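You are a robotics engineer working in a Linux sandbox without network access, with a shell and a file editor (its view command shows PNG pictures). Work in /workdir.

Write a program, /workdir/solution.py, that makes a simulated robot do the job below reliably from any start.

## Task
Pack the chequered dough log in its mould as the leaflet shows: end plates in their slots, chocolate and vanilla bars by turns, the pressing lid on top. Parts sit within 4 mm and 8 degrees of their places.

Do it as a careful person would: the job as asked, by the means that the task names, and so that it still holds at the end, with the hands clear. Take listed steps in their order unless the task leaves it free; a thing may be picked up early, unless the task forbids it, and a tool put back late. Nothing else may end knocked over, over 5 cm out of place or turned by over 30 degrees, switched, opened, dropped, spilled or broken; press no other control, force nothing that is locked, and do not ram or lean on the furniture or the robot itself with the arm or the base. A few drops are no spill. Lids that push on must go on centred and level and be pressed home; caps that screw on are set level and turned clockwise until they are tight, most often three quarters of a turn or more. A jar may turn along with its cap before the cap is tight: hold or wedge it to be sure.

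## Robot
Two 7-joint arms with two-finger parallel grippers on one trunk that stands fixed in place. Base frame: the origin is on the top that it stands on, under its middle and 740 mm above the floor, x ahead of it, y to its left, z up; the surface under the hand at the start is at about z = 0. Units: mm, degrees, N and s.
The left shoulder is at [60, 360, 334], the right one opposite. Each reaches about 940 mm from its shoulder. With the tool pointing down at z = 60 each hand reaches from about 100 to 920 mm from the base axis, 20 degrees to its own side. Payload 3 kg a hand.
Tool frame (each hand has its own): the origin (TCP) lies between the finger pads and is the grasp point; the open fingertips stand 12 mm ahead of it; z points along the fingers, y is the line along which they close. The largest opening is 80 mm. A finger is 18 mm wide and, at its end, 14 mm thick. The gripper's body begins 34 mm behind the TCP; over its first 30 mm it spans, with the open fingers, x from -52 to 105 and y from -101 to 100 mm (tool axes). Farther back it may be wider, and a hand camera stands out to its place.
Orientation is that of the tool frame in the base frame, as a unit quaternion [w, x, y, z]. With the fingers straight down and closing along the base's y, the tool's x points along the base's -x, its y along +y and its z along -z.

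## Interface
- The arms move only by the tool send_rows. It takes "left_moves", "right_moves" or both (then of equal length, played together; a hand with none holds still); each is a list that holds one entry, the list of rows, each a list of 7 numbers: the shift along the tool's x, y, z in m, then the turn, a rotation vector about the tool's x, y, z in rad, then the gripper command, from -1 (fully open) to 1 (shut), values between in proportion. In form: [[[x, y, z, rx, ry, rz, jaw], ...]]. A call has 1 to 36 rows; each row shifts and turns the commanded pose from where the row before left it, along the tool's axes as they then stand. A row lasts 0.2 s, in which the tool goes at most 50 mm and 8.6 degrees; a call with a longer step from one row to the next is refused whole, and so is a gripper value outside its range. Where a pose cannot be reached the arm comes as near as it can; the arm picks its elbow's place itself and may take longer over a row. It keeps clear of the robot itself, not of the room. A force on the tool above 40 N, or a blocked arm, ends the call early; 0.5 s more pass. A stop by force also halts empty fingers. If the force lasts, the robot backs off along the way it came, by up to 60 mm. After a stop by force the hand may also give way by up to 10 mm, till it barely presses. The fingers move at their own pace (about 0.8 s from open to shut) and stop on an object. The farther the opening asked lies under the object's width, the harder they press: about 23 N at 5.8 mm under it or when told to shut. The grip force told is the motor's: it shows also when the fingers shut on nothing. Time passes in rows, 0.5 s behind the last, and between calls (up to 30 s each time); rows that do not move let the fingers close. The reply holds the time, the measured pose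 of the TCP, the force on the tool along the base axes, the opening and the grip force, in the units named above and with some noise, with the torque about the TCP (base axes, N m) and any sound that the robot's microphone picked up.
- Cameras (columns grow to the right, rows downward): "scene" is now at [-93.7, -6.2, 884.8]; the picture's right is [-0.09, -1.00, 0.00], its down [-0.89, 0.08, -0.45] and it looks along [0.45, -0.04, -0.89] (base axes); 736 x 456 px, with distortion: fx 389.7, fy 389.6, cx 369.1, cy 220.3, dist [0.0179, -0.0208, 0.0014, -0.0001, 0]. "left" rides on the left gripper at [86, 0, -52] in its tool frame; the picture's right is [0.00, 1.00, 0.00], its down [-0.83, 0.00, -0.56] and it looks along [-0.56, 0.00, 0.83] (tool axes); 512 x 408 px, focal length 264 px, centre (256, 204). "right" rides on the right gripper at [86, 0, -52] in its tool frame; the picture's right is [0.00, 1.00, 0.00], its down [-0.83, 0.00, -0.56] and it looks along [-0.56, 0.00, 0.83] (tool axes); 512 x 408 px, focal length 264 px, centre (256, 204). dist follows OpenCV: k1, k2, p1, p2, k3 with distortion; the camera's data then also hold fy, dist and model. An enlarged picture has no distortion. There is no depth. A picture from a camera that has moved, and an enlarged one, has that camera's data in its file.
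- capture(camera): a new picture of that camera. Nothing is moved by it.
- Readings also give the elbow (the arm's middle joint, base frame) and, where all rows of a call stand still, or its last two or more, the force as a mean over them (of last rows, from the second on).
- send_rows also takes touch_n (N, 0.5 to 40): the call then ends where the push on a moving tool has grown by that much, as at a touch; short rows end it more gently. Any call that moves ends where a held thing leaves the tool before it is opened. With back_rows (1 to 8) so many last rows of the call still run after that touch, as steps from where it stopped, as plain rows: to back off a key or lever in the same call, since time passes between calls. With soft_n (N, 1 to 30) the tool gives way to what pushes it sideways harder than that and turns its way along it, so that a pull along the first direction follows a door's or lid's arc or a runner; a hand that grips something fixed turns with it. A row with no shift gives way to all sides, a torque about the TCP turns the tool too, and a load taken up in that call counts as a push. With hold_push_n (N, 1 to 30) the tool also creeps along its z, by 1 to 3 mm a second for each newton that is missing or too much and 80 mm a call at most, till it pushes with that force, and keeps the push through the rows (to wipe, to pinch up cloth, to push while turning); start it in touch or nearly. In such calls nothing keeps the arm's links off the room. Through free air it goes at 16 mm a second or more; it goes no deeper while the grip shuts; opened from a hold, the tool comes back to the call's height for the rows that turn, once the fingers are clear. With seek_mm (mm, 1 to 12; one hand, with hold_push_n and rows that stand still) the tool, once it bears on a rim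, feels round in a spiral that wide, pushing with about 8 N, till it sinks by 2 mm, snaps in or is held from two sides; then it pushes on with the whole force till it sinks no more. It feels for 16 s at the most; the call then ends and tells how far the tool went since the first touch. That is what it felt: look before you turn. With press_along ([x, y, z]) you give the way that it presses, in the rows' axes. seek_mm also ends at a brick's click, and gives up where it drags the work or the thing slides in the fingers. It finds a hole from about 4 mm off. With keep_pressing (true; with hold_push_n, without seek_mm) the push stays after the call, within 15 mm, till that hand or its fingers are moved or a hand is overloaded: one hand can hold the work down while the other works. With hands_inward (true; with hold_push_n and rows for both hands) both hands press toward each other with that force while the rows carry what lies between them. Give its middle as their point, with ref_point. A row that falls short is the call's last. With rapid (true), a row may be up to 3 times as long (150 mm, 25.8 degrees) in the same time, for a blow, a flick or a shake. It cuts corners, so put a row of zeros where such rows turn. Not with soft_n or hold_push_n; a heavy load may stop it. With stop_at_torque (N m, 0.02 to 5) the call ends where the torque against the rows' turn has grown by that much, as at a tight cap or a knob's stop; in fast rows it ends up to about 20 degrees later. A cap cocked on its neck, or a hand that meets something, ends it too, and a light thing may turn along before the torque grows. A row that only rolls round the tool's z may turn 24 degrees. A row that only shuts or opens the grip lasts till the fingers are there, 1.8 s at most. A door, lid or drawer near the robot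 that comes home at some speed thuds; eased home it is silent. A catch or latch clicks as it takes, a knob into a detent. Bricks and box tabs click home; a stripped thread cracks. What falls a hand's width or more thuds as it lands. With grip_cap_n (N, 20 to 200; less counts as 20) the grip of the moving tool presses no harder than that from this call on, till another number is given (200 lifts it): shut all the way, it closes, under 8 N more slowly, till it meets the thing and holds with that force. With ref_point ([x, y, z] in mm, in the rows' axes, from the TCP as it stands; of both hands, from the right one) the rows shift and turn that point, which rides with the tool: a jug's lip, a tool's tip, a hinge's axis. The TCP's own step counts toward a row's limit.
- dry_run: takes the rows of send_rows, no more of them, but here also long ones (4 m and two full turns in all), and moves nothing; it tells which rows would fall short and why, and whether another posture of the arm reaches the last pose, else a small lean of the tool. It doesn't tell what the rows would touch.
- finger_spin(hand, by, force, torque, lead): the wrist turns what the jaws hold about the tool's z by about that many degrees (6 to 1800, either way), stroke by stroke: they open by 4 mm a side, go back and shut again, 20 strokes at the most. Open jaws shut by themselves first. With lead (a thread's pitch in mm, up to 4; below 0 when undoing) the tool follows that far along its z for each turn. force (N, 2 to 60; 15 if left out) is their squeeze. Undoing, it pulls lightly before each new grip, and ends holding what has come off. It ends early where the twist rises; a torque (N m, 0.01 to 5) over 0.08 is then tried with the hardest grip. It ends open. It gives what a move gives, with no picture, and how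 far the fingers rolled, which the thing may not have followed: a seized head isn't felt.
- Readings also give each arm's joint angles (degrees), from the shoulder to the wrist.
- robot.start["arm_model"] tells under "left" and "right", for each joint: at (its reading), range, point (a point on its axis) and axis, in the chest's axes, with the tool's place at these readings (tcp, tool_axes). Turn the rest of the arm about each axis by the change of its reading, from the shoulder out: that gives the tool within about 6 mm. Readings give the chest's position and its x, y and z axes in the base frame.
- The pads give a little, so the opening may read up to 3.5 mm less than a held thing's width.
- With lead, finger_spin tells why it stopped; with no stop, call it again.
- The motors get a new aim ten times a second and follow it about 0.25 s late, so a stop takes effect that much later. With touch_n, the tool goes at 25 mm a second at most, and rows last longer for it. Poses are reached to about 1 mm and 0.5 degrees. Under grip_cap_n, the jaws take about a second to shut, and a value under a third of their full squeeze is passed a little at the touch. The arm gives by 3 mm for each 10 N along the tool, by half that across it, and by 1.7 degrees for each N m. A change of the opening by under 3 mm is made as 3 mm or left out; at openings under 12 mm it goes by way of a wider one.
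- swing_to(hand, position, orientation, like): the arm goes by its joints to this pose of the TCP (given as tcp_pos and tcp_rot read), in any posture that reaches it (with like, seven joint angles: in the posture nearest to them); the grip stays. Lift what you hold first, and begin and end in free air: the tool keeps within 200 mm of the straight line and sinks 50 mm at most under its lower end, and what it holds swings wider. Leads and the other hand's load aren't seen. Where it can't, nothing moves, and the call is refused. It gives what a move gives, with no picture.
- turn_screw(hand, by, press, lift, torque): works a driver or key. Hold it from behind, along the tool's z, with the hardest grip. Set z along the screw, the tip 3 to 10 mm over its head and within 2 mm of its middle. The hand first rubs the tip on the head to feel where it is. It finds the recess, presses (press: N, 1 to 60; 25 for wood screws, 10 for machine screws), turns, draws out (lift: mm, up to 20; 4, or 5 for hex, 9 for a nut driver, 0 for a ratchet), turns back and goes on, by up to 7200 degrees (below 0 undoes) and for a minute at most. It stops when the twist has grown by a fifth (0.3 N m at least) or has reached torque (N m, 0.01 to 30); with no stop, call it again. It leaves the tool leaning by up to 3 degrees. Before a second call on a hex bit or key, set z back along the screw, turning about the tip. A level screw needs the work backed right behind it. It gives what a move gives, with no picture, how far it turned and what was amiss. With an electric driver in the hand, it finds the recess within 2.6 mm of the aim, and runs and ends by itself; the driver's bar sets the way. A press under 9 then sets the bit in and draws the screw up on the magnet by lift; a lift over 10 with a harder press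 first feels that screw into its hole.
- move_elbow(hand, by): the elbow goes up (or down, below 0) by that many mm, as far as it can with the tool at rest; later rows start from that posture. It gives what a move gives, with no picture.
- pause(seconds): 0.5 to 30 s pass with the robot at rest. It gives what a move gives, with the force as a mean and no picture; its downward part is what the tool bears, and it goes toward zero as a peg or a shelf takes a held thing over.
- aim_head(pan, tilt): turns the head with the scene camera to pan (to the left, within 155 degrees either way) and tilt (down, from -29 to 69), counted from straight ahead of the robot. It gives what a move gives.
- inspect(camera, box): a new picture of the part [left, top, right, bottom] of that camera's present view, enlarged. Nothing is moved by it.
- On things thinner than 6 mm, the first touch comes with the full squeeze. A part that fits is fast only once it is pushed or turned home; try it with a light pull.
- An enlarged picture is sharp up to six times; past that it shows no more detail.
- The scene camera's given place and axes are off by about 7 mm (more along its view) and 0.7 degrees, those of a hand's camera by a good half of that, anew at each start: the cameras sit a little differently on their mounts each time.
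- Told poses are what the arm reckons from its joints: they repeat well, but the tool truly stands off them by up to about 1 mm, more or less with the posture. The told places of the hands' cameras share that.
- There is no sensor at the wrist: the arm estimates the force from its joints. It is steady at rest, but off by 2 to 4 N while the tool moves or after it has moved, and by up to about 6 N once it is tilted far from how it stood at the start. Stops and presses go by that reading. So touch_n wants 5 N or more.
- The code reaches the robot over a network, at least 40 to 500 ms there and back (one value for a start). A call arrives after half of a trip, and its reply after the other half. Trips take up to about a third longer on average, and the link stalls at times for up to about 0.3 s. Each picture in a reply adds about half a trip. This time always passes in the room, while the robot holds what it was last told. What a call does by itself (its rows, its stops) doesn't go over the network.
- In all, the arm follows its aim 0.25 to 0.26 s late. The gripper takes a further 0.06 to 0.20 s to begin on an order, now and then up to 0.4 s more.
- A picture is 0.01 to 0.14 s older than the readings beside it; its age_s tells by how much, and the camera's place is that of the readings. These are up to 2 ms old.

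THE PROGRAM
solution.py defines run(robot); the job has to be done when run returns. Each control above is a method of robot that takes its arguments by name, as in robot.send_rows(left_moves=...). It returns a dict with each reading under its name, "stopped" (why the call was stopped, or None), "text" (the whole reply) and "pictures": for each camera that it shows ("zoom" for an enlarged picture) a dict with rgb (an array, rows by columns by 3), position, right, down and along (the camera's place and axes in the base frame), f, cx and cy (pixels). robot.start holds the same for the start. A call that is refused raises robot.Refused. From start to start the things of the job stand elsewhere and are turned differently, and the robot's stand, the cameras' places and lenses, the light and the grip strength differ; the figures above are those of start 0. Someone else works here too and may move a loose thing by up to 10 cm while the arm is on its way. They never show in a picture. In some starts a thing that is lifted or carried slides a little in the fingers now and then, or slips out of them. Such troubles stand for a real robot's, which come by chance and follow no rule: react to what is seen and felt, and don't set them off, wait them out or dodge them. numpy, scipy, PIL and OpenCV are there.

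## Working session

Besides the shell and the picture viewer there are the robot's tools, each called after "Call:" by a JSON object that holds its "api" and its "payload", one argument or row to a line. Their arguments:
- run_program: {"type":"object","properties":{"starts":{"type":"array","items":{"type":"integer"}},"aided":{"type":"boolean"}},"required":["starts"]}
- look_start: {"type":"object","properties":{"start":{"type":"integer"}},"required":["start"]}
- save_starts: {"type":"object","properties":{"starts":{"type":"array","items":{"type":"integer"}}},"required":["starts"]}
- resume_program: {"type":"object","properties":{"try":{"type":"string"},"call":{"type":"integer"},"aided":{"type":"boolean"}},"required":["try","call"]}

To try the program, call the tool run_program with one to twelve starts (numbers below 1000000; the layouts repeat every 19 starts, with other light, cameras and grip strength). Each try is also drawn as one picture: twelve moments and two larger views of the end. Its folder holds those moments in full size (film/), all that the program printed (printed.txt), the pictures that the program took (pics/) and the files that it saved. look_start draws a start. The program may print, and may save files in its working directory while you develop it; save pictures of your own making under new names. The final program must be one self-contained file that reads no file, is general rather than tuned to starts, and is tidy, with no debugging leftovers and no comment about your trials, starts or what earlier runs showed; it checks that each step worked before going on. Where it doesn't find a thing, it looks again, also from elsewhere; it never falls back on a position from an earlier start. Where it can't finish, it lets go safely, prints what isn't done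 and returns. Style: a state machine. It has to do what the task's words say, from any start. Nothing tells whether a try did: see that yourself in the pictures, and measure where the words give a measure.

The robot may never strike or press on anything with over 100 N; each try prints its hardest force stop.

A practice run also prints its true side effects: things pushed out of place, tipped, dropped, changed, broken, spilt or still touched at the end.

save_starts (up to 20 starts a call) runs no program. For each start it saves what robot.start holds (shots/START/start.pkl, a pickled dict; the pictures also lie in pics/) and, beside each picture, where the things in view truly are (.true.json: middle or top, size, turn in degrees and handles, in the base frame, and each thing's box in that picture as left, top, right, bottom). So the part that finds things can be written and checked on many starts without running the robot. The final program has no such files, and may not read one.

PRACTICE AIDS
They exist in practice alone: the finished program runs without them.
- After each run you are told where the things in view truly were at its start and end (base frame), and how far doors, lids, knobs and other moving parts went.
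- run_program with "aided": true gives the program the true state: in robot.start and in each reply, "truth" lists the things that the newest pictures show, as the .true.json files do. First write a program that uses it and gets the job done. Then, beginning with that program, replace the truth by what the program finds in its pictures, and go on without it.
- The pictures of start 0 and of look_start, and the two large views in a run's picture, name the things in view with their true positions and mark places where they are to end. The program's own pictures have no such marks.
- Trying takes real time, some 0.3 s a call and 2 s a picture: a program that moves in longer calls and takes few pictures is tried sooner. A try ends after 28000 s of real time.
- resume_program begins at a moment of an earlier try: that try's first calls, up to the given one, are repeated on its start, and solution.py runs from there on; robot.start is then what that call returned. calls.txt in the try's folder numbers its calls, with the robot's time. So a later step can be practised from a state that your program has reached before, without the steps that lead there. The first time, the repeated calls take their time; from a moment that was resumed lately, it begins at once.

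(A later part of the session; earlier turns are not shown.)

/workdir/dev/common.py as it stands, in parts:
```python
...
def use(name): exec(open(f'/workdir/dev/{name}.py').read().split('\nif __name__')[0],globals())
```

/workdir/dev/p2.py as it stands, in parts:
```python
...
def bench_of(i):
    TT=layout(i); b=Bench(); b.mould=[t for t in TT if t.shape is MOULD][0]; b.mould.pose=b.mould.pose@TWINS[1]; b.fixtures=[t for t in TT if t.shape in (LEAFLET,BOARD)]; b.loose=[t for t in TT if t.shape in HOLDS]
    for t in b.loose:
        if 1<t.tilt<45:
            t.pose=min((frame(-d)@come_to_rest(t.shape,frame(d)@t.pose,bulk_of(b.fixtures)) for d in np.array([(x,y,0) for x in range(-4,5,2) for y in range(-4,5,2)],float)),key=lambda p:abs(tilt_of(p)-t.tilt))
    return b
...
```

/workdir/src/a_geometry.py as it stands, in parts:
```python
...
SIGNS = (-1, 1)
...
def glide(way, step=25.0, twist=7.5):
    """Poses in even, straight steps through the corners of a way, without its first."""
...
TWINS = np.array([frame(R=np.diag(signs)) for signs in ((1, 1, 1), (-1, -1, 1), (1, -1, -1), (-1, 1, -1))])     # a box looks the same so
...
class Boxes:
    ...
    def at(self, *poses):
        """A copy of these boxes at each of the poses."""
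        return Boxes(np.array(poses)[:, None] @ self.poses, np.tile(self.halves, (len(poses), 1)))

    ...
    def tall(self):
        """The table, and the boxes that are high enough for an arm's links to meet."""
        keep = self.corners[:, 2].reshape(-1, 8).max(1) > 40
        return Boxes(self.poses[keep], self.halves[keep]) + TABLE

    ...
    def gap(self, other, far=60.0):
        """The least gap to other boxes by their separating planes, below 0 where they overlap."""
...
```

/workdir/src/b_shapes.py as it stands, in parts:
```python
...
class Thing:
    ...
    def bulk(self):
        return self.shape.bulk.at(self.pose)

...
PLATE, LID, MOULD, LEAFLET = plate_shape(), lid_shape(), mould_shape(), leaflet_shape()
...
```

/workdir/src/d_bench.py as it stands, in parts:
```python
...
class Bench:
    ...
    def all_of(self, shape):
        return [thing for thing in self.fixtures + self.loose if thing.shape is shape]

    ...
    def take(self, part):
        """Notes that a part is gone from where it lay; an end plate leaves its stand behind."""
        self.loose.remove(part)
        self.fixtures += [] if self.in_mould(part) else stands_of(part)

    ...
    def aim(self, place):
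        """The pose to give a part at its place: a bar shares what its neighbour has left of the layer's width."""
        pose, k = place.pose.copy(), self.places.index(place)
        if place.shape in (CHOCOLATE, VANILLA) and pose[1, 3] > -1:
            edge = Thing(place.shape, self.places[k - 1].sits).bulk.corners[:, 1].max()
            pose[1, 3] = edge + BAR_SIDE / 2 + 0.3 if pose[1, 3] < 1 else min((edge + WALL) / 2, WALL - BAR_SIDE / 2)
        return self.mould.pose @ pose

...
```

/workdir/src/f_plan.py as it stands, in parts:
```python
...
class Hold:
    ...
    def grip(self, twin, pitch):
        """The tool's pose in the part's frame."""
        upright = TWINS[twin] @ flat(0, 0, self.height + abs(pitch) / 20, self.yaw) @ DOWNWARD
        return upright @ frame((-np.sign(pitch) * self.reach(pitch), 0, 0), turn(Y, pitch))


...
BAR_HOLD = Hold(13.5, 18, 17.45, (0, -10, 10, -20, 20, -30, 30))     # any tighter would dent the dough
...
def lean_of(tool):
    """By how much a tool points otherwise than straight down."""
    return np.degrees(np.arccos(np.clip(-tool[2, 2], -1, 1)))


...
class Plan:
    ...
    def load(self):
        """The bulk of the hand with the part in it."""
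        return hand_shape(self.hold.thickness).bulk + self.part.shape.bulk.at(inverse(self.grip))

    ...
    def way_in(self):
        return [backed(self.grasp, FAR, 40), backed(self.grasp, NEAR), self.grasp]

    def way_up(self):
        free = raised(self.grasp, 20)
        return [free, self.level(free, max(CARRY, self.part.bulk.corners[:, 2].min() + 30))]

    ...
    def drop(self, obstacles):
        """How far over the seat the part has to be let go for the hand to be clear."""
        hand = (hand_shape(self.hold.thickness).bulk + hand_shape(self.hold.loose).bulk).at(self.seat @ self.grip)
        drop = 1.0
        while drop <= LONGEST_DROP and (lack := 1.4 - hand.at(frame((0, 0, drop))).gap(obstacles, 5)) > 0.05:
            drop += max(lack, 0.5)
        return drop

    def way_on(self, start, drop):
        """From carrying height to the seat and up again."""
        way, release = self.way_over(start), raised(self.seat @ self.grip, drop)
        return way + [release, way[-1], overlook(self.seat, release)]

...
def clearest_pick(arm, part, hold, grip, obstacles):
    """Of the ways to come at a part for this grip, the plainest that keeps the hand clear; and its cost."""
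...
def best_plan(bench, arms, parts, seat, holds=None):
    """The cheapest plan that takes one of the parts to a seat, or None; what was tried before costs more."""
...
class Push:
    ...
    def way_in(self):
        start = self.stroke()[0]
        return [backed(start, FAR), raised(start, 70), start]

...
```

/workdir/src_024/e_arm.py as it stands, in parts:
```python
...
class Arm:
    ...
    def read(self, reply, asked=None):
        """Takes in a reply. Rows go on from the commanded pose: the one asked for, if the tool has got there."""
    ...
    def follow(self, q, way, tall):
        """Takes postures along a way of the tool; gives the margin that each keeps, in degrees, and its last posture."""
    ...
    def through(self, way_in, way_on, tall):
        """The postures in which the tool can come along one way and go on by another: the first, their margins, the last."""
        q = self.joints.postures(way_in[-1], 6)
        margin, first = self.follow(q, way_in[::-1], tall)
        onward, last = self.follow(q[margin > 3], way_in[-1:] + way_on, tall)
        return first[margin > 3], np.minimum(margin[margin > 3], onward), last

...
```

```bash
cd /workdir; cut -c1-400 dev/p2.out; pkill -f p2.py; diff <(sed -n '/^class Hold/,/^def best_plan/p' src_024/f_plan.py) <(sed -n '/^class Hold/,/^def best_plan/p' src/f_plan.py) | head -120; grep -n "plan\b\|choose\|STOPPED" runs/027_start14/log.txt | head -70 | cut -c1-200
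```

```text
0 b2 190 r7 r16 Drag([488. 198.]>[480. 247.] r1 s0 y0 l0 was None 17s) Push([480. 247.]>[486. 208.] l2 s y0 l[0. 0. 0.] was None 25s) Drag([486. 208.]>[479. 257.] r2 s0 y0 l0 was None 20s) Push([479. 257.]>[485. 218.] l2 s y0 l[0. 0. 0.] was None 47s) NONE[array([262., 254.]), array([319., 328.]), array([372., 232.]), array([419., 321.]), array([485., 218.])] l27 l26 Drag([292. -94.]>[ 290. -125.]
1 b2 142 r3 r12 Drag([403. 212.]>[399. 162.] l1 s0 y0 l0 was None 21s) Push([399. 162.]>[395. 122.] r4 s y0 l[0. 0. 0.] was None 20s) Drag([395. 122.]>[424. 112.] l1 s-30 y0 l0 was None 21s) Drag([424. 112.]>[395. 122.] l1 s30 y0 l0 was None 26s) NONE[array([220., 239.]), array([303., 222.]), array([365., 269.]), array([395., 122.]), array([471., 280.])] l30 l26 l22 l6 l25p10d10.0 r9 r33p20d10.8 r
2 b2 236 r3 r14 Drag([304. 244.]>[309. 194.] r3 s0 y0 l0 was None 35s) Push([462. 260.]>[466. 220.] l2 s y0 l[0. 0. 0.] was None 20s) Drag([466. 220.]>[471. 170.] l1 s0 y0 l0 was None 34s) Drag([471. 170.]>[442. 159.] l1 s30 y0 l0 was None 51s) NONE[array([270., 112.]), array([309., 194.]), array([353., 249.]), array([384., 270.]), array([442., 159.])] l30 l26 l22 r12 l27p10d10.0 Push([384. 270.]>
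3 b2 186 r4 r16 Push([346. 136.]>[341.  96.] r4 s y0 l[0. 0. 0.] was None 17s) Drag([297. 142.]>[291.  92.] r3 s0 y0 l0 was None 38s) Drag([291.  92.]>[285.  43.] l2 s0 y0 l0 was None 24s) Drag([285.  43.]>[291.  92.] r2 s0 y0 l0 was None 48s) NONE[array([204., 248.]), array([291.,  92.]), array([341.,  96.]), array([396., 130.]), array([402.,  22.])] l32 l26 l30 l7 r39p10d10.0 l14 r37p20d10.8 l25
4 b2 138 r3 r9 Push([485. 327.]>[459. 297.] l2 s y0 l[0. 0. 0.] was None 19s) Drag([459. 297.]>[476. 271.] l0 s-30 y0 l0 was None 30s) Drag([476. 271.]>[478. 240.] l0 s-30 y180 l0 was None 19s) Push([478. 240.]>[471. 201.] l2 s y0 l[0. 0. 0.] was None 25s) NONE[array([223., 182.]), array([285., 294.]), array([350., 306.]), array([392., 227.]), array([471., 201.])] l25 l27 l18 l14 l16 r11 l31p20d10
5 b2 201 r2 r7 Drag([358. 310.]>[363. 260.] r3 s0 y0 l0 was None 38s) Push([363. 260.]>[367. 220.] r5 s y0 l[0. 0. 0.] was None 34s) Drag([408. 315.]>[413. 265.] r3 s0 y0 l0 was None 39s) Drag([367. 220.]>[362. 270.] r3 s0 y0 l0 was None 26s) NONE[array([265., 209.]), array([308., 305.]), array([362., 270.]), array([413., 265.]), array([488., 270.])] l25 l28 l18 l10 l16 r11 l15 r15 r13o32
6 b2 167 r3 r14 Drag([309. 243.]>[314. 193.] r3 s0 y0 l0 was None 29s) Push([314. 193.]>[318. 153.] r4 s y0 l[0. 0. 0.] was None 25s) Drag([318. 153.]>[289. 142.] r2 s30 y180 l0 was None 33s) Drag([289. 142.]>[318. 153.] r2 s-30 y180 l0 was None 21s) NONE[array([253., 272.]), array([318., 153.]), array([358., 248.]), array([408., 253.]), array([476., 239.])] l29 l26 l21 l13 l20 r10 r40p30d11.5 r14
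7 b2 181 r6 r7 Push([433. 405.]>[414. 370.] l2 s y0 l[0. 0. 0.] was None 40s) Drag([414. 370.]>[437. 349.] l3 s-30 y0 l0 was None 18s) Drag([437. 349.]>[446. 319.] l0 s-30 y0 l0 was None 44s) Drag([446. 319.]>[455. 289.] r2 s30 y0 l0 was None 27s) NONE[array([267., 396.]), array([317., 393.]), array([367., 391.]), array([455., 289.]), array([512., 263.])] r26 l28 l17 r21 l15 l22 l13 Drag([512. 263
8 b2 195 r4 r19 Push([429. 143.]>[469. 140.] l3 s y0 l[0. 0. 0.] was None 28s) Drag([469. 140.]>[438. 134.] l1 s30 y0 l0 was None 46s) Push([438. 134.]>[474. 152.] l3 s y0 l[0. 0. 0.] was None 17s) Push([474. 152.]>[438. 134.] l2 s y0 l[0. 0. 0.] was None 35s) NONE[array([271., 234.]), array([321., 228.]), array([371., 222.]), array([438., 134.]), array([474., 278.])] l29 l26 l22 l6 Drag([ 300. -2
9 b2 124 r11 l10 Push([311. 277.]>[310. 237.] r4 s y0 l[0. 0. 0.] was None 15s) Drag([310. 237.]>[339. 228.] r2 s-30 y0 l0 was None 21s) Drag([339. 228.]>[310. 237.] r2 s30 y0 l0 was None 33s) Drag([310. 237.]>[339. 228.] r2 s-30 y0 l0 was None 20s) NONE[array([203., 210.]), array([261., 279.]), array([339., 228.]), array([355., 356.]), array([442., 336.])] l24 l28 l35g5o23 r14 l15 r11 l32p20d10.8
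10 b2 127 r3 r8 Drag([438. 210.]>[446. 240.] l8 s30 y0 l20 was None 19s) Push([446. 240.]>[486. 241.] r5 s y0 l[0. 0. 0.] was None 26s) Drag([360. 320.]>[358. 270.] r2 s0 y0 l0 was None 19s) Push([358. 270.]>[357. 230.] r4 s y0 l[0. 0. 0.] was None 21s) NONE[array([256., 257.]), array([277., 386.]), array([357., 230.]), array([410., 318.]), array([486., 241.])] l28 l28 l20 l12 l19 l17 Drag([243. -
11 b2 131 r4 r19 Push([410. 150.]>[404. 110.] l3 s y0 l[0. 0. 0.] was None 21s) Drag([404. 110.]>[433.  98.] l1 s-30 y0 l0 was None 24s) Drag([433.  98.]>[404. 110.] l1 s30 y0 l0 was None 22s) Drag([404. 110.]>[433.  98.] l1 s-30 y0 l0 was None 23s) NONE[array([224., 264.]), array([319., 201.]), array([369., 198.]), array([433.,  98.]), array([480., 264.])] l27 l26 l20 l12 l42g2o23 l9 l42p20d10.8 
12 b2 155 r3 r16 Push([488. 134.]>[449. 126.] l2 s y0 l[0. 0. 0.] was None 25s) Push([449. 126.]>[409. 119.] l2 s y0 l[0. 0. 0.] was None 18s) Drag([262. 152.]>[251. 123.] r2 s-30 y0 l0 was None 22s) Drag([251. 123.]>[275. 143.] r2 s-30 y180 l0 was None 24s) NONE[array([249., 284.]), array([275., 143.]), array([362., 204.]), array([421., 245.]), array([409., 119.])] l31 l26 l26 l9 l38g3o32 r6 Drag
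13 b2 130 r6 r9 Drag([314. 354.]>[321. 254.] r3 s0 y0 l0 was None 20s) Push([321. 254.]>[324. 214.] r4 s y0 l[0. 0. 0.] was None 18s) Drag([324. 214.]>[295. 204.] r2 s30 y180 l0 was None 19s) Drag([295. 204.]>[274. 181.] r2 s30 y180 l0 was None 18s) NONE[array([235., 311.]), array([274., 181.]), array([364., 358.]), array([414., 362.]), array([438., 267.])] l28 l28 l20 l7 Drag([ 301. -101.]>[ 274.
14 b2 131 r3 r16 Push([362. 191.]>[358. 151.] r4 s y0 l[0. 0. 0.] was None 18s) Push([358. 151.]>[354. 111.] r4 s y0 l[0. 0. 0.] was None 20s) Drag([411. 186.]>[406. 136.] l4 s0 y0 l-10 was None 21s) Drag([406. 136.]>[435. 125.] l1 s-30 y0 l0 was None 19s) NONE[array([256., 284.]), array([312., 197.]), array([354., 111.]), array([435., 125.]), array([501., 232.])] l27 l27 l21 l7 l19 r8 Drag([ 255.
15 b2 121 r9 r16 Drag([374. 434.]>[359. 386.] r4 s0 y0 l-10 was None 20s) Drag([359. 386.]>[386. 370.] r7 s-30 y0 l-20 was None 18s) Push([386. 370.]>[415. 397.] r3 s y0 l[0. 0. 0.] was None 19s) Push([415. 397.]>[386. 370.] l2 s y0 l[0. 0. 0.] was None 21s) NONE[array([191., 244.]), array([244., 401.]), array([295., 287.]), array([386., 370.]), array([419., 281.])] l26 l33 l18 r14 l42p10d10.0g2 l
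16 b2 148 r3 r14 Drag([310. 258.]>[303. 208.] r2 s0 y0 l0 was None 16s) Push([303. 208.]>[297. 169.] r3 s y0 l[0. 0. 0.] was None 17s) Drag([297. 169.]>[304. 218.] r2 s0 y0 l0 was None 19s) Push([304. 218.]>[299. 179.] r3 s y0 l[0. 0. 0.] was None 17s) NONE[array([247., 354.]), array([299., 179.]), array([367., 256.]), array([419., 261.]), array([472., 244.])] l29 l28 l21 r12 l40g2o32 r11 Drag([ 2
17 b2 121 r3 r9 Push([430. 265.]>[411. 230.] l4 s y0 l[0. 0. 0.] was None 22s) Drag([411. 230.]>[435. 274.] l2 s0 y0 l0 was None 24s) Drag([368. 327.]>[365. 277.] r2 s0 y0 l0 was None 24s) Push([435. 274.]>[415. 239.] l4 s y90 l[0. 0. 0.] was None 21s) NONE[array([243., 230.]), array([287., 370.]), array([365., 277.]), array([415., 239.]), array([499., 400.])] l26 l27 l17 l11 l17 r11 l15 r31 r2
2c2
<     """How a kind of part is held.
---
>     """A way to hold a kind of part by its two faces.
5c5
<     pitches: by which the tool may lean along it.
---
>     pitches: by which the tool may lean; offset: of the TCP toward the side that it leans to.
8,9c8,11
<     def __init__(self, height, thickness, shut, pitches):
<         self.height, self.thickness, self.shut, self.pitches = height, thickness, shut, pitches
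---
>     yaw = 0
> 
>     def __init__(self, height, thickness, shut, pitches, offset=0.0):
>         self.height, self.thickness, self.shut, self.pitches, self.offset = height, thickness, shut, pitches, offset
12c14,17
<     def grip(self, yaw, pitch):
---
>     def reach(self, pitch):
>         return self.offset
> 
>     def grip(self, twin, pitch):
14c19,29
<         return flat(0, 0, self.height + abs(pitch) / 20, yaw) @ DOWNWARD @ frame(R=turn(Y, pitch))
---
>         upright = TWINS[twin] @ flat(0, 0, self.height + abs(pitch) / 20, self.yaw) @ DOWNWARD
>         return upright @ frame((-np.sign(pitch) * self.reach(pitch), 0, 0), turn(Y, pitch))
> 
> 
> class EdgeHold(Hold):
>     """A way to hold a plate across its width; with no offset, the fingertips reach just to the middle of its thickness."""
> 
>     yaw = 90
> 
>     def reach(self, pitch):
>         return self.offset + np.abs(turn(Y, pitch)[0]) @ (10.5, 0, 12)
18c33,35
< HOLDS = {CHOCOLATE: BAR_HOLD, VANILLA: BAR_HOLD, PLATE: Hold(33.0, 5, 0.0, (0, -10, 10)), LID: Hold(9.0, 18, 0.0, (0, -15, 15))}
---
> HOLDS = {CHOCOLATE: [BAR_HOLD], VANILLA: [BAR_HOLD], LID: [Hold(9, 18, 0, (0, -15, 15))],
>          PLATE: [Hold(33, 5, 0, (0, -10, 10)), Hold(31, 5, 0, (-30, 30, -45, 45, -60, 60, -75, 75), 18), EdgeHold(32, 65, 0, (-30, 30, -45, 45), -5)]}
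> PINCHES = [EdgeHold(height, 65, 0, (-90, 90, -75, 75, -105, 105, -60, 60), -0.6) for height in (-4, 12, 28)]     # for a plate on its face
33a51,55
> def lean_of(tool):
>     """By how much a tool points otherwise than straight down."""
>     return np.degrees(np.arccos(np.clip(-tool[2, 2], -1, 1)))
> 
> 
46,48c68,70
<     def __init__(self, arm, part, grip, play, aside):
<         self.arm, self.part, self.grip, self.aside, self.hold = arm, part, grip, aside, HOLDS[part.shape]
<         self.opening = self.hold.thickness + play
---
>     def __init__(self, arm, part, hold, grip, play, aside):
>         self.arm, self.part, self.hold, self.grip, self.aside = arm, part, hold, grip, aside
>         self.opening = hold.thickness + play
68c90
<         free = frame(20 * self.part.pose[:3, 2]) @ self.grasp
---
>         free = raised(self.grasp, 20)
102,104c124,126
<     def route(self, seats, obstacles, tall):
<         """Chooses seat, sense and posture; gives what they cost in drop and joint margins, infinite if none will do."""
<         way_up, best = self.way_up(), (np.inf, None, None, None)
---
>     def route(self, seat, obstacles):
>         """Chooses the seat's twin, sense and posture; gives what they cost in drop and joint margins, infinite if none will do."""
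>         way_up, tall, best = self.way_up(), obstacles.tall(), (np.inf, None, None, None)
105a128
>         seats = [twin for twin in seat @ TWINS if lean_of(twin @ self.grip) < 95]
118,119c141,142
< def clearest_pick(arm, part, yaw, pitch, obstacles):
<     """Of the ways to come at a part with this yaw and pitch, the plainest that keeps the hand clear; and its cost."""
---
> def clearest_pick(arm, part, hold, grip, obstacles):
>     """Of the ways to come at a part for this grip, the plainest that keeps the hand clear; and its cost."""
123c146
<             plan = Plan(arm, part, HOLDS[part.shape].grip(yaw, pitch), play, aside)
---
>             plan = Plan(arm, part, hold, grip, play, aside)
130c153,158
< def best_plan(bench, arms, parts, seats):
---
> def manner_of(part, *details):
>     """A name for a way of getting at a part where it lies, to count how often that was tried."""
>     return *np.round(part.pose[:2, 3] / 40), *details
> 
> 
> def best_plan(bench, arms, parts, seat, holds=None):
30:choose #30 t=49 cpu=33 None
45:choose #45 t=92 cpu=42 end plate 1
46:   plan right [ 459.6 -367.2   50.9] cost 3 [ 0.  0. 33.  0.  0.  0.] 15 0
86:choose #76 t=142 cpu=46 end plate 1
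87:choose #76 t=142 cpu=46 end plate 1
88:   plan right [ 399.8 -364.3   50.9] cost 16 [  0.   0.  33.   0.   0. 180.] 15 0
127:choose #105 t=180 cpu=49 end plate 2
128:choose #105 t=180 cpu=49 end plate 2
129:   plan left [409.9 186.8  19. ] cost 4 Drag [404.3 137.1  19.   -0.    0.   83.6] 180 -10 35.0
152:choose #123 t=236 cpu=77 bar 1 of layer 1
153:   plan right [404.5 135.7  19. ] cost 2 Drag [433.4 124.4  19.    0.   -0.   53.6] 0 0 35.0
180:choose #141 t=296 cpu=108 bar 1 of layer 1
188:choose #149 t=302 cpu=115 bar 1 of layer 1
189:   plan left [433.5 125.3  19. ] cost 1 Drag [452.8 101.   19.    0.    0.   23.5] 0 0 35.0
213:choose #165 t=360 cpu=146 bar 1 of layer 1
214:   plan right [311.4 197.7  19. ] cost 2 Drag [305.9 148.   19.   -0.1   0.   83.6] 0 0 35.0
234:   STOPPED send_rows stopped in row 10 (right hand): the force on the tool changed by as much as was asked; the commanded pose now lies on the row's line, as far along as the tool got
245:choose #183 t=416 cpu=176 bar 1 of layer 1
319:   STOPPED send_rows stopped in row 8 (right hand): the force on the tool passed its limit at 44 N (the readings are from after the stop); the commanded pose is now the measured one
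323:   STOPPED send_rows stopped in row 10 (right hand): the force on the tool passed its limit at 40 N (the readings are from after the stop); the commanded pose is now the measured one
325:   STOPPED swing_to stopped (right hand): the force on the tool passed its limit at 41 N (the readings are from after the stop); the commanded pose is now the measured one
327:   STOPPED send_rows stopped in row 1 (right hand): the force on the tool passed its limit at 45 N (the readings are from after the stop); the commanded pose is now the measured one
368:choose #290 t=644 cpu=271 bar 1 of layer 1
369:   plan right [306.4 146.4  19. ] cost 4 Push [301.7 106.7  19.   -0.1   0.   83.3] 0 [0. 0. 0.] -4.0
389:choose #306 t=702 cpu=303 bar 1 of layer 1
390:   plan right [360.9 190.8  19. ] cost 4 Push [356.4 151.1  19.   -0.1  -0.   83.4] 0 [0. 0. 0.] -4.0
411:choose #318 t=750 cpu=337 bar 1 of layer 1
412:   plan right [356.7 152.9  19. ] cost 4 Push [351.8 113.2  19.   -0.   -0.   83. ] 0 [0. 0. 0.] -4.0
432:choose #330 t=794 cpu=365 bar 1 of layer 1
433:   plan right [301.  107.5  19. ] cost 2 Drag [270.2 103.4  19.   -0.   -0.  112.5] 0 0 35.0
458:choose #348 t=854 cpu=397 bar 1 of layer 1
459:   plan right [352.2 114.3  19. ] cost 2 Drag [321.4 110.2  19.   -0.   -0.  112.7] 0 0 35.0
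483:choose #363 t=904 cpu=426 bar 1 of layer 1
484:   plan right [321.4 110.7  19. ] cost 4 Drag [352.2 114.8  19.   -0.    0.   82.6] 180 0 35.0
509:choose #380 t=961 cpu=458 bar 1 of layer 1
510:   plan right [269.9 103.5  19. ] cost 2 Drag [300.7 107.5  19.   -0.1   0.   82.3] 0 0 35.0
534:choose #397 t=1015 cpu=486 bar 1 of layer 1
535:   plan right [301. 107.  19.] cost 4 Drag [270.2 103.1  19.    0.    0.  112.2] 0 -10 35.0
558:choose #412 t=1065 cpu=513 bar 1 of layer 1
559:   plan right [270.2 103.9  19. ] cost 4 Drag [301.1 107.7  19.   -0.    0.   82. ] 180 0 35.0
583:choose #429 t=1120 cpu=542 bar 1 of layer 1
584:   plan right [299.5 106.6  19. ] cost 4 Drag [268.7 103.2  19.    0.   -0.  111.4] 0 -10 35.0
602:   STOPPED send_rows stopped in row 11 (right hand): the force on the tool changed by as much as was asked; the commanded pose now lies on the row's line, as far along as the tool got
608:choose #446 t=1177 cpu=572 bar 1 of layer 1
609:   plan right [351.8 114.5  19. ] cost 4 Drag [321.1 110.4  19.   -0.   -0.  112.6] 180 0 35.0
639:choose #463 t=1232 cpu=607 bar 1 of layer 1
646:choose #473 t=1248 cpu=615 bar 1 of layer 1
647:   plan right [450.5 106.6  19. ] cost 6 Drag [432.6 131.9  19.    0.    0.   50.3] 0 0 35.0
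659:choose #479 t=1292 cpu=647 bar 1 of layer 1
```

```bash
cd /workdir; cat > dev/q2.py <<'E'
exec(open('/workdir/dev/common.py').read()); use('p2')
np.set_printoptions(precision=1)
b=bench_of(2)
for k in (0,1): b.take(b.all_of(PLATE)[0]); b.places[k].sits=b.places[k].pose
pl=b.places[2]; t=b.all_of(pl.shape)[2]; ob=b.bulk(t); S=b.aim(pl)
for tw in (0,1):
  for pitch in BAR_HOLD.pitches:
    c,p=clearest_pick(arms[1],t,BAR_HOLD,BAR_HOLD.grip(tw,pitch),ob)
    if not p: continue
    for p.seat in [x for x in S@TWINS if lean_of(x@p.grip)<95]: print(tw,pitch,p.drop(ob),end=' | ')
    print()
E
python dev/q2.py; diff <(sed -n '/^def hand_shape/,/^def stands/p' src_024/b_shapes.py) <(sed -n '/^def hand_shape/,/^def stands/p' src/b_shapes.py); grep -n "def drop" -A9 src_024/f_plan.py; grep -n LONGEST_DROP src_024/f_plan.py; sed -n 228,340p runs/027_start14/log.txt | cut -c1-190 | grep -v "^   v.*\(fit board\)"
```

```text
11,23c11
< def stand_of(plate):
<     return Thing(STAND, raised(levelled(plate.pose), -PLATE.height))
< 
< 
< def bulk_of(things):
<     return sum((thing.bulk for thing in things), Boxes())
< 
< 
< CHOCOLATE, VANILLA = bar_shape('chocolate bar', (1.2, -1.5, 0)), bar_shape('vanilla bar', (-0.6, 1.8, -0.7))
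< PLATE, LID, MOULD, LEAFLET = plate_shape(), lid_shape(), mould_shape(), leaflet_shape()
< BOARD, STAND = box_shape('board', 220, 260, 10, bevel=2.0, tint=(-1.5, 0, 1.5), spacing=5.0), box_shape('stand', 80, 20, 14)
< FIXTURES = MOULD, LEAFLET, BOARD
< SQUEEZED = {bar: bar_shape(bar.name, bar.tint, 17.25) for bar in (CHOCOLATE, VANILLA)}     # dough gives between the fingers
---
> def stands_of(part):
88:    def drop(self, obstacles):
89-        """How far over the seat the part has to be let go for the hand to be clear."""
90-        hand = (hand_shape(self.hold.thickness).bulk + hand_shape(self.hold.loose).bulk).at(self.seat @ self.grip)
91-        drop = 1.0
92-        while drop <= LONGEST_DROP and (lack := 1.4 - hand.at(frame((0, 0, drop))).gap(obstacles, 5)) > 0.05:
93-            drop += max(lack, 0.5)
94-        return drop
95-
96-    def way_on(self, start, drop):
97-        """From carrying height to the seat and up again."""
25:LONGEST_DROP = 14.0
92:        while drop <= LONGEST_DROP and (lack := 1.4 - hand.at(frame((0, 0, drop))).gap(obstacles, 5)) > 0.05:
113:            if drop > LONGEST_DROP or self.load.at(*glide(way[:5], 40, 15)).gap(obstacles, 8) < 8:
   v175 settle chocolate bar 0.98 at [311.5 196.9  19. ] moved [ 0.  -0.1  0.  -0.  -0.  -0. ] err [-0.5 -0.1  0. ] -0.4 tilt 0.0/0  
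   dry every row is in reach
nudge #176 t=400 cpu=172 bar 1 of layer 1
   #177 r to [306.3 151.2  55. ] off [0.1 0.7 0.3] [0.1 0.1 0.1] F [-0.4, 1.9, 1.2] w 28.1 0.1
   #178 r to [306.4 151.2  32.5] off [-0.3  1.2  0. ] [ 0.2 -0.4 -0. ] F [0.2, -0.4, -0.5] w 28.1 0.0
   #179 r to [306.3 151.5  32.5] off [-0.1  0.7  0. ] [ 0.2 -0.3 -0. ] F [0.5, -0.2, -1.0] w 17.3 1.4
   STOPPED send_rows stopped in row 10 (right hand): the force on the tool changed by as much as was asked; the commanded pose now lies on the row's line, as far along as the tool got
   #180 r to [300.7 101.5  35.5] off [0.8 0.7 3.9] [0.2 0.1 0.1] F [1.4, 0.0, -0.5] w 16.9 0.4
   #181 r to [301.6 102.2  39.3] off [-1.2 -1.   0.1] [0. 0. 0.] F [1.8, 1.5, -1.2] w 28.1 0.1
   #182 r to [301.3 101.8 200. ] off [-0.8  0.   0.5] [ 0.  0. -0.] F [-1.9, 0.4, 1.4] w 28.1 0.0
   v183 settle chocolate bar 0.64 at [457.1 110.    9. ] moved [  7.2   6.3 -10.    0.   -0.   -3.5] err [  5.1   6.  -13. ] -0.9 tilt 0.0/45  
   v183 settle chocolate bar 0.97 at [306.4 146.4  19. ] moved [-0.4 -0.9 -0.  -0.   0.1 -0.3] err [-0.6  0.4 -0. ] -0.7 tilt 0.1/0  
   v183 settle chocolate bar 0.43 at [445.8 112.9   9. ] moved [ 15.1   6.4 -10.    0.    0.   -2.1] err [ -6.2   8.9 -13. ] 0.9 tilt 0.0/45  
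   v183 settle chocolate bar 0.39 at [345.7  51.    9. ] moved [4.8 1.2 0.  0.  0.  3.7] err [ 38.7 -95.  -10. ] -84.3 tilt 0.0/0  
   v183 settle chocolate bar 0.33 at [300.7  62.1  15.8] moved [-10.8   0.5   6.8   0.4  -7.6   5.4] err [ -6.3 -83.9  -3.2] 9.4 tilt 7.6/0  
choose #183 t=416 cpu=176 bar 1 of layer 1
search #183 t=416 cpu=176 bar 1 of layer 1
   v191 settle vanilla bar 0.99 at [ 296.8 -337.9   18.9] moved [ 0.4 -1.7  0.  -0.  -0.   0.2] err [-1.2  1.1 -0.1] 0.4 tilt 0.0/0  
   v191 settle chocolate bar 1.00 at [360.  192.1  19. ] moved [ 0.9  1.4 -0.   0.   0.   0.2] err [-2.   1.1 -0. ] -0.3 tilt 0.0/0  
   v191 settle chocolate bar 0.94 at [305.5 147.3  19. ] moved [ 0.8  1.   0.   0.1 -0.   0.2] err [-1.5  1.3 -0. ] -0.5 tilt 0.0/0  
   v191 settle chocolate bar 0.97 at [499.4 232.7  18.6] moved [ 0.1  2.1 -0.2  1.3 -0.3  0.5] err [-1.6  0.7  0.6] 0.3 tilt 11.9/11  
   v191 settle pressing lid 0.79 at [ 444.9 -225.5   27.9] moved [-1.8 -0.3 -0.   0.1 -0.   0.5] err [-1.1  0.5 -0.1] -0.2 tilt 0.1/0  
   v191 settle chocolate bar 0.98 at [255. 285.  19.] moved [-0.3  1.4  0.  -0.  -0.   0.3] err [-1.  1.  0.] 0.3 tilt 0.0/0  
   v191 settle chocolate bar 0.52 at [448.1 113.   19. ] moved [-0.   2.2  0.   0.   0.  -3.1] err [-3.9  9.  -3. ] -0.1 tilt 0.0/45  
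   v191 settle chocolate bar 0.42 at [508.  134.9  20.3] moved [-11.8   0.7  11.3  -9.2  -0.1  -5.1] err [56.  30.9 -1.7] -2.1 tilt 9.2/45  
   v191 settle chocolate bar 0.45 at [ 216.1 -319.     9. ] moved [ 3.9  2.   0.   0.   0.  -0.1] err [ -90.9 -465.   -10. ] 3.9 tilt 0.0/0  
   v191 settle chocolate bar 0.42 at [297.9 -71.9   9. ] moved [ 6.   4.3  0.  -0.  -0.   2.1] err [  -9.1 -217.9  -10. ] 6.1 tilt 0.0/0  
   v191 settle chocolate bar 0.47 at [591.3 159.8   9. ] moved [-4.7  0.5 -0.   0.  -0.  -0.3] err [ 90.3 -72.2  -9. ] -30.3 tilt 0.0/11  
   v191 settle chocolate bar 0.39 at [289.4  77.1  38.9] moved [  0.7  12.7  29.9  -1.7 -24.9   6.9] err [-17.6 -68.9  19.9] 11.8 tilt 25.0/0  
   v191 settle chocolate bar 0.45 at [ 523.8 -194.8    9. ] moved [ 2.4  1.9  0.   0.   0.  -4.2] err [  71.8 -298.8  -13. ] 70.8 tilt 0.0/45  
   v191 settle chocolate bar 0.39 at [ 300.3 -672.8    9. ] moved [-8.6  0.   0.   0.   0.  -5.7] err [-151.7 -776.8  -13. ] -78.7 tilt 0.0/45  
   v191 settle chocolate bar 0.33 at [388.8  76.6  19. ] moved [ 2.6 -1.  10.   0.  -0.  -3.9] err [-63.2 -27.4  -3. ] 7.1 tilt 0.0/45  
   #193 swing right [ 23. -49. -63. 159. -50.  60.  81.] off 1.0
   #194 r to [ 342. -566.  220.] off [-0.  -0.1 -0. ] [ 0.4 -0.3 -0.3] F [-0.8, 1.5, 0.1] w 28.1 0.1
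   #196 r to [ 342. -566.  160.] off [-0.1  0.5 -0.1] [ 0.2 -0.2  0. ] F [0.0, 1.6, 0.8] w 28.1 0.0
   #198 r to [ 342. -566.  170.] off [-0.4  0.3 -0.6] [0.  0.  0.2] F [-0.6, 2.0, -1.3] w 28.1 0.0
   v195 best_fit chocolate bar 0.27 at [ 340.4 -612.9    9.1] moved [0. 0. 0. 0. 0. 0.] err [-111.6 -716.9  -12.9] 31.7 tilt 84.2/45 TUMBLED 
   examined chocolate bar [ 342. -566.   25.]
   #203 swing right [ -2. -42.  27. 154.  20.  67. 101.] off 0.2
   v207 settle vanilla bar 1.00 at [ 289.4 -283.4   18.9] moved [-1.  -0.6  0.   0.   0.  -0. ] err [-0.6 -0.4 -0.1] -0.4 tilt 0.0/0  
   v207 settle pressing lid 0.85 at [ 446.2 -227.5   27.9] moved [-0.7 -2.5 -0.  -0.1  0.   0. ] err [ 0.2 -1.5 -0.1] -0.6 tilt 0.1/0  
   v207 settle chocolate bar 0.19 at [ 438.  -195.8   15.5] moved [  3.1   0.8   6.5 -19.8   3.2   1.6] err [ -14.  -299.8   -6.5] -12.0 tilt 20.1/45  
   v207 settle chocolate bar 0.35 at [ 266.6 -186.1   23.7] moved [ 13.6   3.9  14.7 -25.3  10.1  -0.9] err [ -40.4 -332.1    4.7] -87.1 tilt 27.2/0  
   v207 settle chocolate bar 0.20 at [ 327.2 -597.     9. ] moved [11.2  2.5 -0.   0.  -0.  -5.9] err [-124.8 -701.   -13. ] -70.9 tilt 0.0/45  
   v207 settle chocolate bar 0.34 at [ 528.2 -154.2    9. ] moved [ 0.8 -2.2  0.  -0.   0.   3.5] err [  76.2 -258.2  -13. ] 70.5 tilt 0.0/45  
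   v207 settle chocolate bar 0.22 at [ 333.9 -646.3    9. ] moved [-1.9  2.8 -0.   0.  -0.   2.6] err [-118.1 -750.3  -13. ] 61.6 tilt 0.0/45  
   #208 swing right [-24. -63.  71. 155.  62.  73.  81.] off 1.2
   #209 r to [312. -98. 220.] off [-0.2 -0.3  0.5] [ 0.1 -0.1  0.3] F [-0.9, 0.0, 1.3] w 28.1 0.1
   #211 r to [312. -98. 160.] off [ 0.  -0.5 -0.3] [-0.1  0.3  0.1] F [-1.4, 0.6, 1.4] w 28.1 0.0
   #213 r to [312. -98. 170.] off [-0.6 -1.  -0. ] [-0.1  0.1  0.3] F [-1.0, 1.9, 0.5] w 28.1 0.0
   v210 best_fit chocolate bar 0.43 at [303.6 -56.1   5.1] moved [0. 0. 0. 0. 0. 0.] err [  -3.4 -202.1  -13.9] 5.7 tilt 23.4/0 TUMBLED 
   examined chocolate bar [312. -98.  25.]
   #219 swing left [ -2. -42.  27. 154.  20.  67. 101.] off 0.4
   v223 settle chocolate bar 1.00 at [359.8 192.1  19. ] moved [ 0.8  1.6 -0.   0.   0.   0.3] err [-2.2  1.1 -0. ] -0.2 tilt 0.0/0  
   v223 settle chocolate bar 0.98 at [499.8 232.4  18.2] moved [ 0.3  1.6 -0.5 -1.5 -0.4  0.2] err [-1.2  0.4  0.2] -0.1 tilt 10.0/11  
   v223 settle chocolate bar 0.97 at [254.4 285.1  19. ] moved [-0.5  2.  -0.  -0.   0.   0.1] err [-1.6  1.1 -0. ] 0.1 tilt 0.0/0  
   v223 settle chocolate bar 0.62 at [451.7 107.1  19. ] moved [ 1.5 -4.5  0.  -0.  -0.   4.6] err [-0.3  3.1 -3. ] -0.4 tilt 0.0/45  
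   v223 settle chocolate bar 0.40 at [625.5 159.    9. ] moved [ 1.5 -1.  -0.   0.  -0.   4.8] err [124.5 -73.   -9. ] -33.2 tilt 0.0/11  
   v223 settle chocolate bar 0.23 at [507.7 135.5  16.3] moved [-11.8   1.4   7.3   0.4   6.   -1.9] err [55.7 31.5 -5.7] 1.1 tilt 6.0/45  
   v223 settle chocolate bar 0.35 at [652.8 500.6   9. ] moved [ 7.8 -2.4  0.   0.  -0.   0.2] err [151.8 268.6  -9. ] -37.8 tilt 0.0/11  
   v223 settle chocolate bar 0.38 at [213.  147.3   9. ] moved [ 1.6 -1.8  0.  -0.  -0.   3.8] err [-94.    1.3 -10. ] -0.2 tilt 0.0/0  
   v223 settle chocolate bar 0.34 at [571.7 500.6   9. ] moved [ 3.7 -2.4  0.   0.  -0.  -0.3] err [ 70.7 268.6  -9. ] -38.3 tilt 0.0/11  
   #227 swing left [-53.  -8.  82. 138.  11.  44. -59.] off 2.6
   #228 l to [486. 124. 220.] off [ 0.4  0.3 -0.2] [ 0.1  0.1 -0. ] F [0.3, 0.6, -0.1] w 28.1 0.0
   #230 l to [486. 124. 160.] off [ 0.8 -0.2 -0.4] [ 0.   0.  -0.1] F [0.0, -0.7, 0.4] w 28.1 0.0
   #232 l to [486. 124. 170.] off [ 0.2  0.6 -0.1] [ 0.1 -0.2  0. ] F [0.5, -0.6, -0.9] w 28.1 0.0
   v229 best_fit chocolate bar 0.60 at [467.3 111.6  22.2] moved [0. 0. 0. 0. 0. 0.] err [15.3  7.6  0.2] -0.4 tilt 41.2/45 TUMBLED 
   examined chocolate bar [486. 124.  25.]
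   #237 swing right [ -5. -38.   1. 154.   1.  63. -94.] off 0.2
   v241 settle vanilla bar 1.00 at [ 289.8 -282.5   18.9] moved [ 0.4  0.9 -0.  -0.   0.   0.2] err [-0.2  0.5 -0.1] -0.3 tilt 0.0/0  
   v241 settle vanilla bar 1.00 at [ 297.6 -338.5   18.9] moved [-0.4 -1.1  0.   0.  -0.  -0. ] err [-0.4  0.5 -0.1] 0.1 tilt 0.0/0  
   v241 settle chocolate bar 0.92 at [363.3 191.3  19. ] moved [-0.5 -3.6 -0.  -0.   0.  -0.3] err [ 1.3  0.3 -0. ] -0.5 tilt 0.0/0  
   v241 settle chocolate bar 0.98 at [503.  230.5  18.2] moved [ 1.3 -3.4  0.6  1.7  0.8  0.8] err [ 2.  -1.5  0.2] 0.9 tilt 11.7/11  
   v241 settle pressing lid 0.80 at [ 446.4 -226.    27.9] moved [ 0.4  1.5 -0.   0.2 -0.   0.1] err [ 0.4  0.  -0.1] -0.5 tilt 0.2/0  
   v241 settle chocolate bar 0.51 at [366.9 225.5  19. ] moved [-4.4 -2.1 -0.   0.  -0.  -4.1] err [ 4.9 34.5 -0. ] -0.1 tilt 0.0/0  
   v241 settle chocolate bar 0.08 at [305.3 -98.7   9. ] moved [-0.1 -3.3 -0.   0.   0.  -3.4] err [  -1.7 -244.7  -10. ] 8.6 tilt 0.0/0  
   v241 settle chocolate bar 0.40 at [ 227.5 -435.5   16.8] moved [ 6.9 -1.3  7.8  0.1 -6.8 -2.3] err [-224.5 -539.5   -5.2] 56.7 tilt 6.8/45  
   v241 settle chocolate bar 0.37 at [ 527.8 -107.7    9. ] moved [-1.8 -1.6 -0.   0.  -0.  -4.3] err [  75.8 -211.7  -13. ] 70.7 tilt 0.0/45  
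   #245 swing right [  2.  16. -14. 115.   5.  49.  66.] off 0.3
   #246 r to [ 648. -470.  220.] off [-0.5  0.2  0. ] [0.1 0.1 0.1] F [0.0, 1.7, 0.2] w 28.1 0.0
   #248 r to [ 648. -470.  160.] off [ 0.  -0.3 -0.2] [ 0.  -0.1  0.3] F [-0.4, 1.0, 1.5] w 28.1 0.1
   STOPPED send_rows stopped in row 8 (right hand): the force on the tool passed its limit at 44 N (the readings are from after the stop); the commanded pose is now the measured one
   #250 r to [ 648. -470.  170.] off [-10.1  -9.7  -7. ] [  1.4  -1.9 -42.5] F [-0.8, 1.0, 0.1] w 28.1 0.0
   #251 swing right [  2.  16. -14. 115.   5.  49. -24.] off 0.2
   #252 r to [ 648. -470.  220.] off [-0.2  0.8 -0.3] [ 0.1  0.  -0.1] F [-0.2, 1.5, 0.2] w 28.1 0.1
   STOPPED send_rows stopped in row 10 (right hand): the force on the tool passed its limit at 40 N (the readings are from after the stop); the commanded pose is now the measured one
   #254 r to [ 648. -470.  160.] off [ 0.1  0.9 15.7] [ -0.2  -0.3 -21.3] F [0.5, 1.2, 0.3] w 28.1 0.0
   STOPPED swing_to stopped (right hand): the force on the tool passed its limit at 41 N (the readings are from after the stop); the commanded pose is now the measured one
   #259 swing right [-11.  25.   2. 101.  -1.  54. -19.] off 2.1
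   STOPPED send_rows stopped in row 1 (right hand): the force on the tool passed its limit at 45 N (the readings are from after the stop); the commanded pose is now the measured one
   #260 r to [ 708. -470.  220.] off [-10.4  -0.2  -6.2] [ 0.2  1.6 -2.4] F [-6.0, 1.8, 2.5] w 28.1 0.1
   #262 swing right [  6.   7. -18. 128.   3.  45.  66.] off 1.4
   #263 r to [ 588. -470.  220.] off [0.3 0.8 0.1] [ 0.2  0.  -0. ] F [-2.4, 1.9, 0.5] w 28.1 0.0
   #265 r to [ 588. -470.  160.] off [ 0.9 -0.  -0.6] [-0.2  0.   0.1] F [-0.7, 0.1, 1.1] w 28.1 0.0
   #267 r to [ 588. -470.  170.] off [0.2 0.3 0.2] [0.1 0.1 0.2] F [-1.1, 0.5, -0.3] w 28.1 0.1
   v264 best_fit chocolate bar 0.23 at [ 725. -481.   43.] moved [0. 0. 0. 0. 0. 0.] err [ 273. -585.   21.] 39.4 tilt 36.1/45 TUMBLED 
   examined chocolate bar [ 648. -470.   25.]
   #272 swing left [ -5. -38.   1. 154.   1.  63. -94.] off 0.3
   v276 settle vanilla bar 1.00 at [ 293.4 -337.5   18.9] moved [ 4.2 -0.7  0.   0.  -0.  -0.6] err [-4.6  1.5 -0.1] -0.5 tilt 0.0/0  
   v276 settle chocolate bar 0.86 at [303.8 146.7  19. ] moved [ 0.   2.6  0.   0.  -0.1  0.3] err [-3.2  0.7  0. ] -0.5 tilt 0.0/0  
   v276 settle chocolate bar 0.93 at [253.1 285.3  19. ] moved [-0.6  1.1  0.   0.1  0.  -0.2] err [-2.9  1.3  0. ] -0.1 tilt 0.1/0  
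```

```bash
cd /workdir; sed -i 's/all_of(pl.shape)\[2\]/all_of(pl.shape)[4]/' dev/q2.py; python dev/q2.py; diff <(sed -n '/^def hand_shape/,/^def stand/p' src_024/b_shapes.py) <(sed -n '/^def hand_shape/,/^def stand/p' src/b_shapes.py); grep -n "def bulk" -A4 src_024/d_bench.py; python - <<'E'
import json,glob
for k in (14,4,2):
    print(k,[(t['name'],t['centre']) for t in json.load(open(f'shots/{k}/pics/000_scene.true.json'))['things'] if 'dough bar' not in t['name']])
E
ls runs/027_start14/pics | grep png | tr '\n' ' '; sed -n 243,262p runs/027_start14/calls.txt | cut -c1-80
```

```text
0 0 1.9 | 0 0 1.9 | 
0 -10 14.389499950923526 | 0 -10 14.389499950923526 | 
0 10 14.389499950923534 | 0 10 14.389499950923527 | 
0 -20 20.34767529800952 | 0 -20 20.34767529800952 | 
0 20 15.805215752499631 | 0 20 15.805215752499624 | 
0 -30 20.72050807568878 | 0 -30 20.72050807568877 | 
0 30 21.41923788646683 | 0 30 21.41923788646683 | 
1 0 1.9 | 1 0 1.9 | 
1 -10 14.389499950923526 | 1 -10 14.389499950923526 | 
1 10 14.389499950923527 | 1 10 14.389499950923534 | 
1 -20 20.34767529800952 | 1 -20 20.34767529800952 | 
1 20 15.805215752499624 | 1 20 15.805215752499631 | 
1 -30 20.72050807568877 | 1 -30 20.72050807568878 | 
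1 30 21.41923788646683 | 1 30 21.41923788646683 | 
11c11
< def stand_of(plate):
---
> def stands_of(part):
51:    def bulk(self, but=None):
52-        return bulk_of([thing for thing in self.things(but) if thing.shape is not LEAFLET]) + self.tall()
53-
54-    def tall(self):
55-        """What the arms' links could meet."""
14 [('end plate', [400.0, -365.0, 51.0]), ('end plate', [460.0, -365.0, 51.0]), ('pressing lid', [446.0, -226.0, 28.0]), ('leaflet', [636.0, -65.0, 133.0]), ('mould parts board', [360.0, -310.0, 12.0]), ('log mould', [370.0, -50.0, 43.0])]
4 [('end plate', [398.0, -246.0, 51.0]), ('end plate', [458.0, -240.0, 51.0]), ('pressing lid', [416.0, -134.0, 28.0]), ('leaflet', [646.0, 25.0, 133.0]), ('mould parts board', [353.0, -195.0, 12.0]), ('log mould', [370.0, 50.0, 43.0])]
2 [('end plate', [402.0, -357.0, 51.0]), ('end plate', [462.0, -354.0, 51.0]), ('pressing lid', [400.0, -227.0, 28.0]), ('leaflet', [639.0, -43.0, 133.0]), ('mould parts board', [360.0, -304.0, 12.0]), ('log mould', [370.0, -50.0, 43.0])]
000_left.png 000_right.png 000_scene.png 007_scene.png 008_zoom.png 009_zoom.png 010_zoom.png 011_zoom.png 017_zoom.png 020_zoom.png 022_zoom.png 031_zoom.png 034_zoom.png 036_zoom.png 041_scene.png 042_zoom.png 043_zoom.png 044_zoom.png 045_zoom.png 050_zoom.png 051_zoom.png 052_zoom.png 053_zoom.png 062_zoom.png 066_zoom.png 074_zoom.png 078_zoom.png 088_zoom.png 091_zoom.png 097_zoom.png 100_zoom.png 108_zoom.png 111_zoom.png 122_zoom.png 124_zoom.png 132_zoom.png 136_zoom.png 145_zoom.png 153_zoom.png 157_zoom.png 166_zoom.png 170_scene.png 171_zoom.png 172_zoom.png 173_zoom.png 174_zoom.png 180_zoom.png 183_zoom.png 192_zoom.png 200_zoom.png 203_zoom.png 212_zoom.png 216_scene.png 217_zoom.png 218_zoom.png 219_zoom.png 220_zoom.png 225_zoom.png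 227_zoom.png 229_zoom.png 234_zoom.png 235_zoom.png 236_zoom.png 237_zoom.png 241_zoom.png 243_zoom.png 245_zoom.png 251_zoom.png 252_zoom.png 253_zoom.png 254_zoom.png 261_zoom.png 263_zoom.png 265_zoom.png 271_zoom.png 272_zoom.png 273_zoom.png 274_zoom.png 280_zoom.png 282_zoom.png 287_zoom.png 298_zoom.png 300_zoom.png 302_zoom.png 308_zoom.png 309_zoom.png 310_zoom.png 311_zoom.png 314_zoom.png 316_zoom.png 319_zoom.png 323_zoom.png 324_zoom.png 325_zoom.png 326_zoom.png 335_zoom.png 343_zoom.png 348_zoom.png 356_zoom.png 361_zoom.png 369_zoom.png 377_zoom.png 380_zoom.png 388_zoom.png 393_zoom.png 396_zoom.png 404_zoom.png 411_zoom.png 414_zoom.png 422_zoom.png 429_zoom.png 432_zoom.png 440_zoom.png 445_zoom.png 448_zoom.png 456_zoom.png 463_zoom.png 466_zoom.png 474_zoom.png 480_zoom.png 484_zoom.png 492_zoom.png 498_zoom.png 501_zoom.png 510_zoom.png 516_scene.png 517_zoom.png 518_zoom.png 519_zoom.png 520_zoom.png 525_zoom.png 243 555.5 s swing_to
244 557.5 s swing_to
245 559.4 s swing_to
246 560.3 s send_rows
247 560.5 s inspect
248 563.6 s send_rows
249 563.8 s inspect
250 566.1 s send_rows
251 567.7 s swing_to
252 568.6 s send_rows
253 568.9 s inspect
254 571.7 s send_rows
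255 573.6 s swing_to
256 575.5 s swing_to
257 577.6 s swing_to
258 579.2 s swing_to
259 580.7 s swing_to
260 581.8 s send_rows
261 583.8 s swing_to
262 585.7 s swing_to
```

```bash
cd /workdir; cat > dev/q2.py <<'E'
exec(open('/workdir/dev/common.py').read()); use('p2')
np.set_printoptions(precision=1)
b=bench_of(2)
for k in (0,1): b.take(b.all_of(PLATE)[0]); b.places[k].sits=b.places[k].pose
pl=b.places[2]; t=b.all_of(pl.shape)[4]; ob=b.bulk(t); S=b.aim(pl); tall=ob.tall(); print(S[:3,3])
for arm in arms:
  for tw in (0,1):
    c,p=clearest_pick(arm,t,BAR_HOLD,BAR_HOLD.grip(tw,0),ob)
    up=p.way_up(); first,m,q=arm.through(p.way_in(),up,tall); print(arm.name,tw,c,m.max(initial=-1),end=': ')
    for p.seat in [x for x in S@TWINS if lean_of(x@p.grip)<95]:
        d=p.drop(ob)
        for p.sense in SIGNS:
            way=up[-1:]+p.way_on(up[-1],d)
            print(round(p.load.at(*glide(way[:5],40,15)).gap(ob,8),1), np.minimum(m,arm.follow(q,way,tall)[0]).max(initial=-1).round(),end=' | ')
    print()
print(best_plan(b,arms,[t],S))
E
python dev/q2.py; cd runs/027_start14/pics; python -c "
import cv2,numpy as np
ims=[cv2.resize(cv2.imread(f),(512,408)) for f in ('298_zoom.png','300_zoom.png','302_zoom.png','282_zoom.png','287_zoom.png','216_scene.png')]
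cv2.imwrite('/workdir/dev/a.png',np.vstack([np.hstack(ims[:3]),np.hstack(ims[3:])]))"
```

```text
[388.7 -50.   29. ]
right 0 0.0 10.561015467241901: 8.0 1.0 | 8.0 -1.0 | 8.0 2.0 | 8.0 2.0 | 
right 1 0.0 30.0: 8.0 0.0 | 8.0 2.0 | 8.0 2.0 | 8.0 2.0 | 
left 0 0.0 25.0000653569617: 8.0 2.0 | 8.0 -0.0 | 8.0 2.0 | 8.0 2.0 | 
left 1 0.0 17.712567299187366: 8.0 2.0 | 8.0 -1.0 | 8.0 1.0 | 8.0 1.0 | 
None
```

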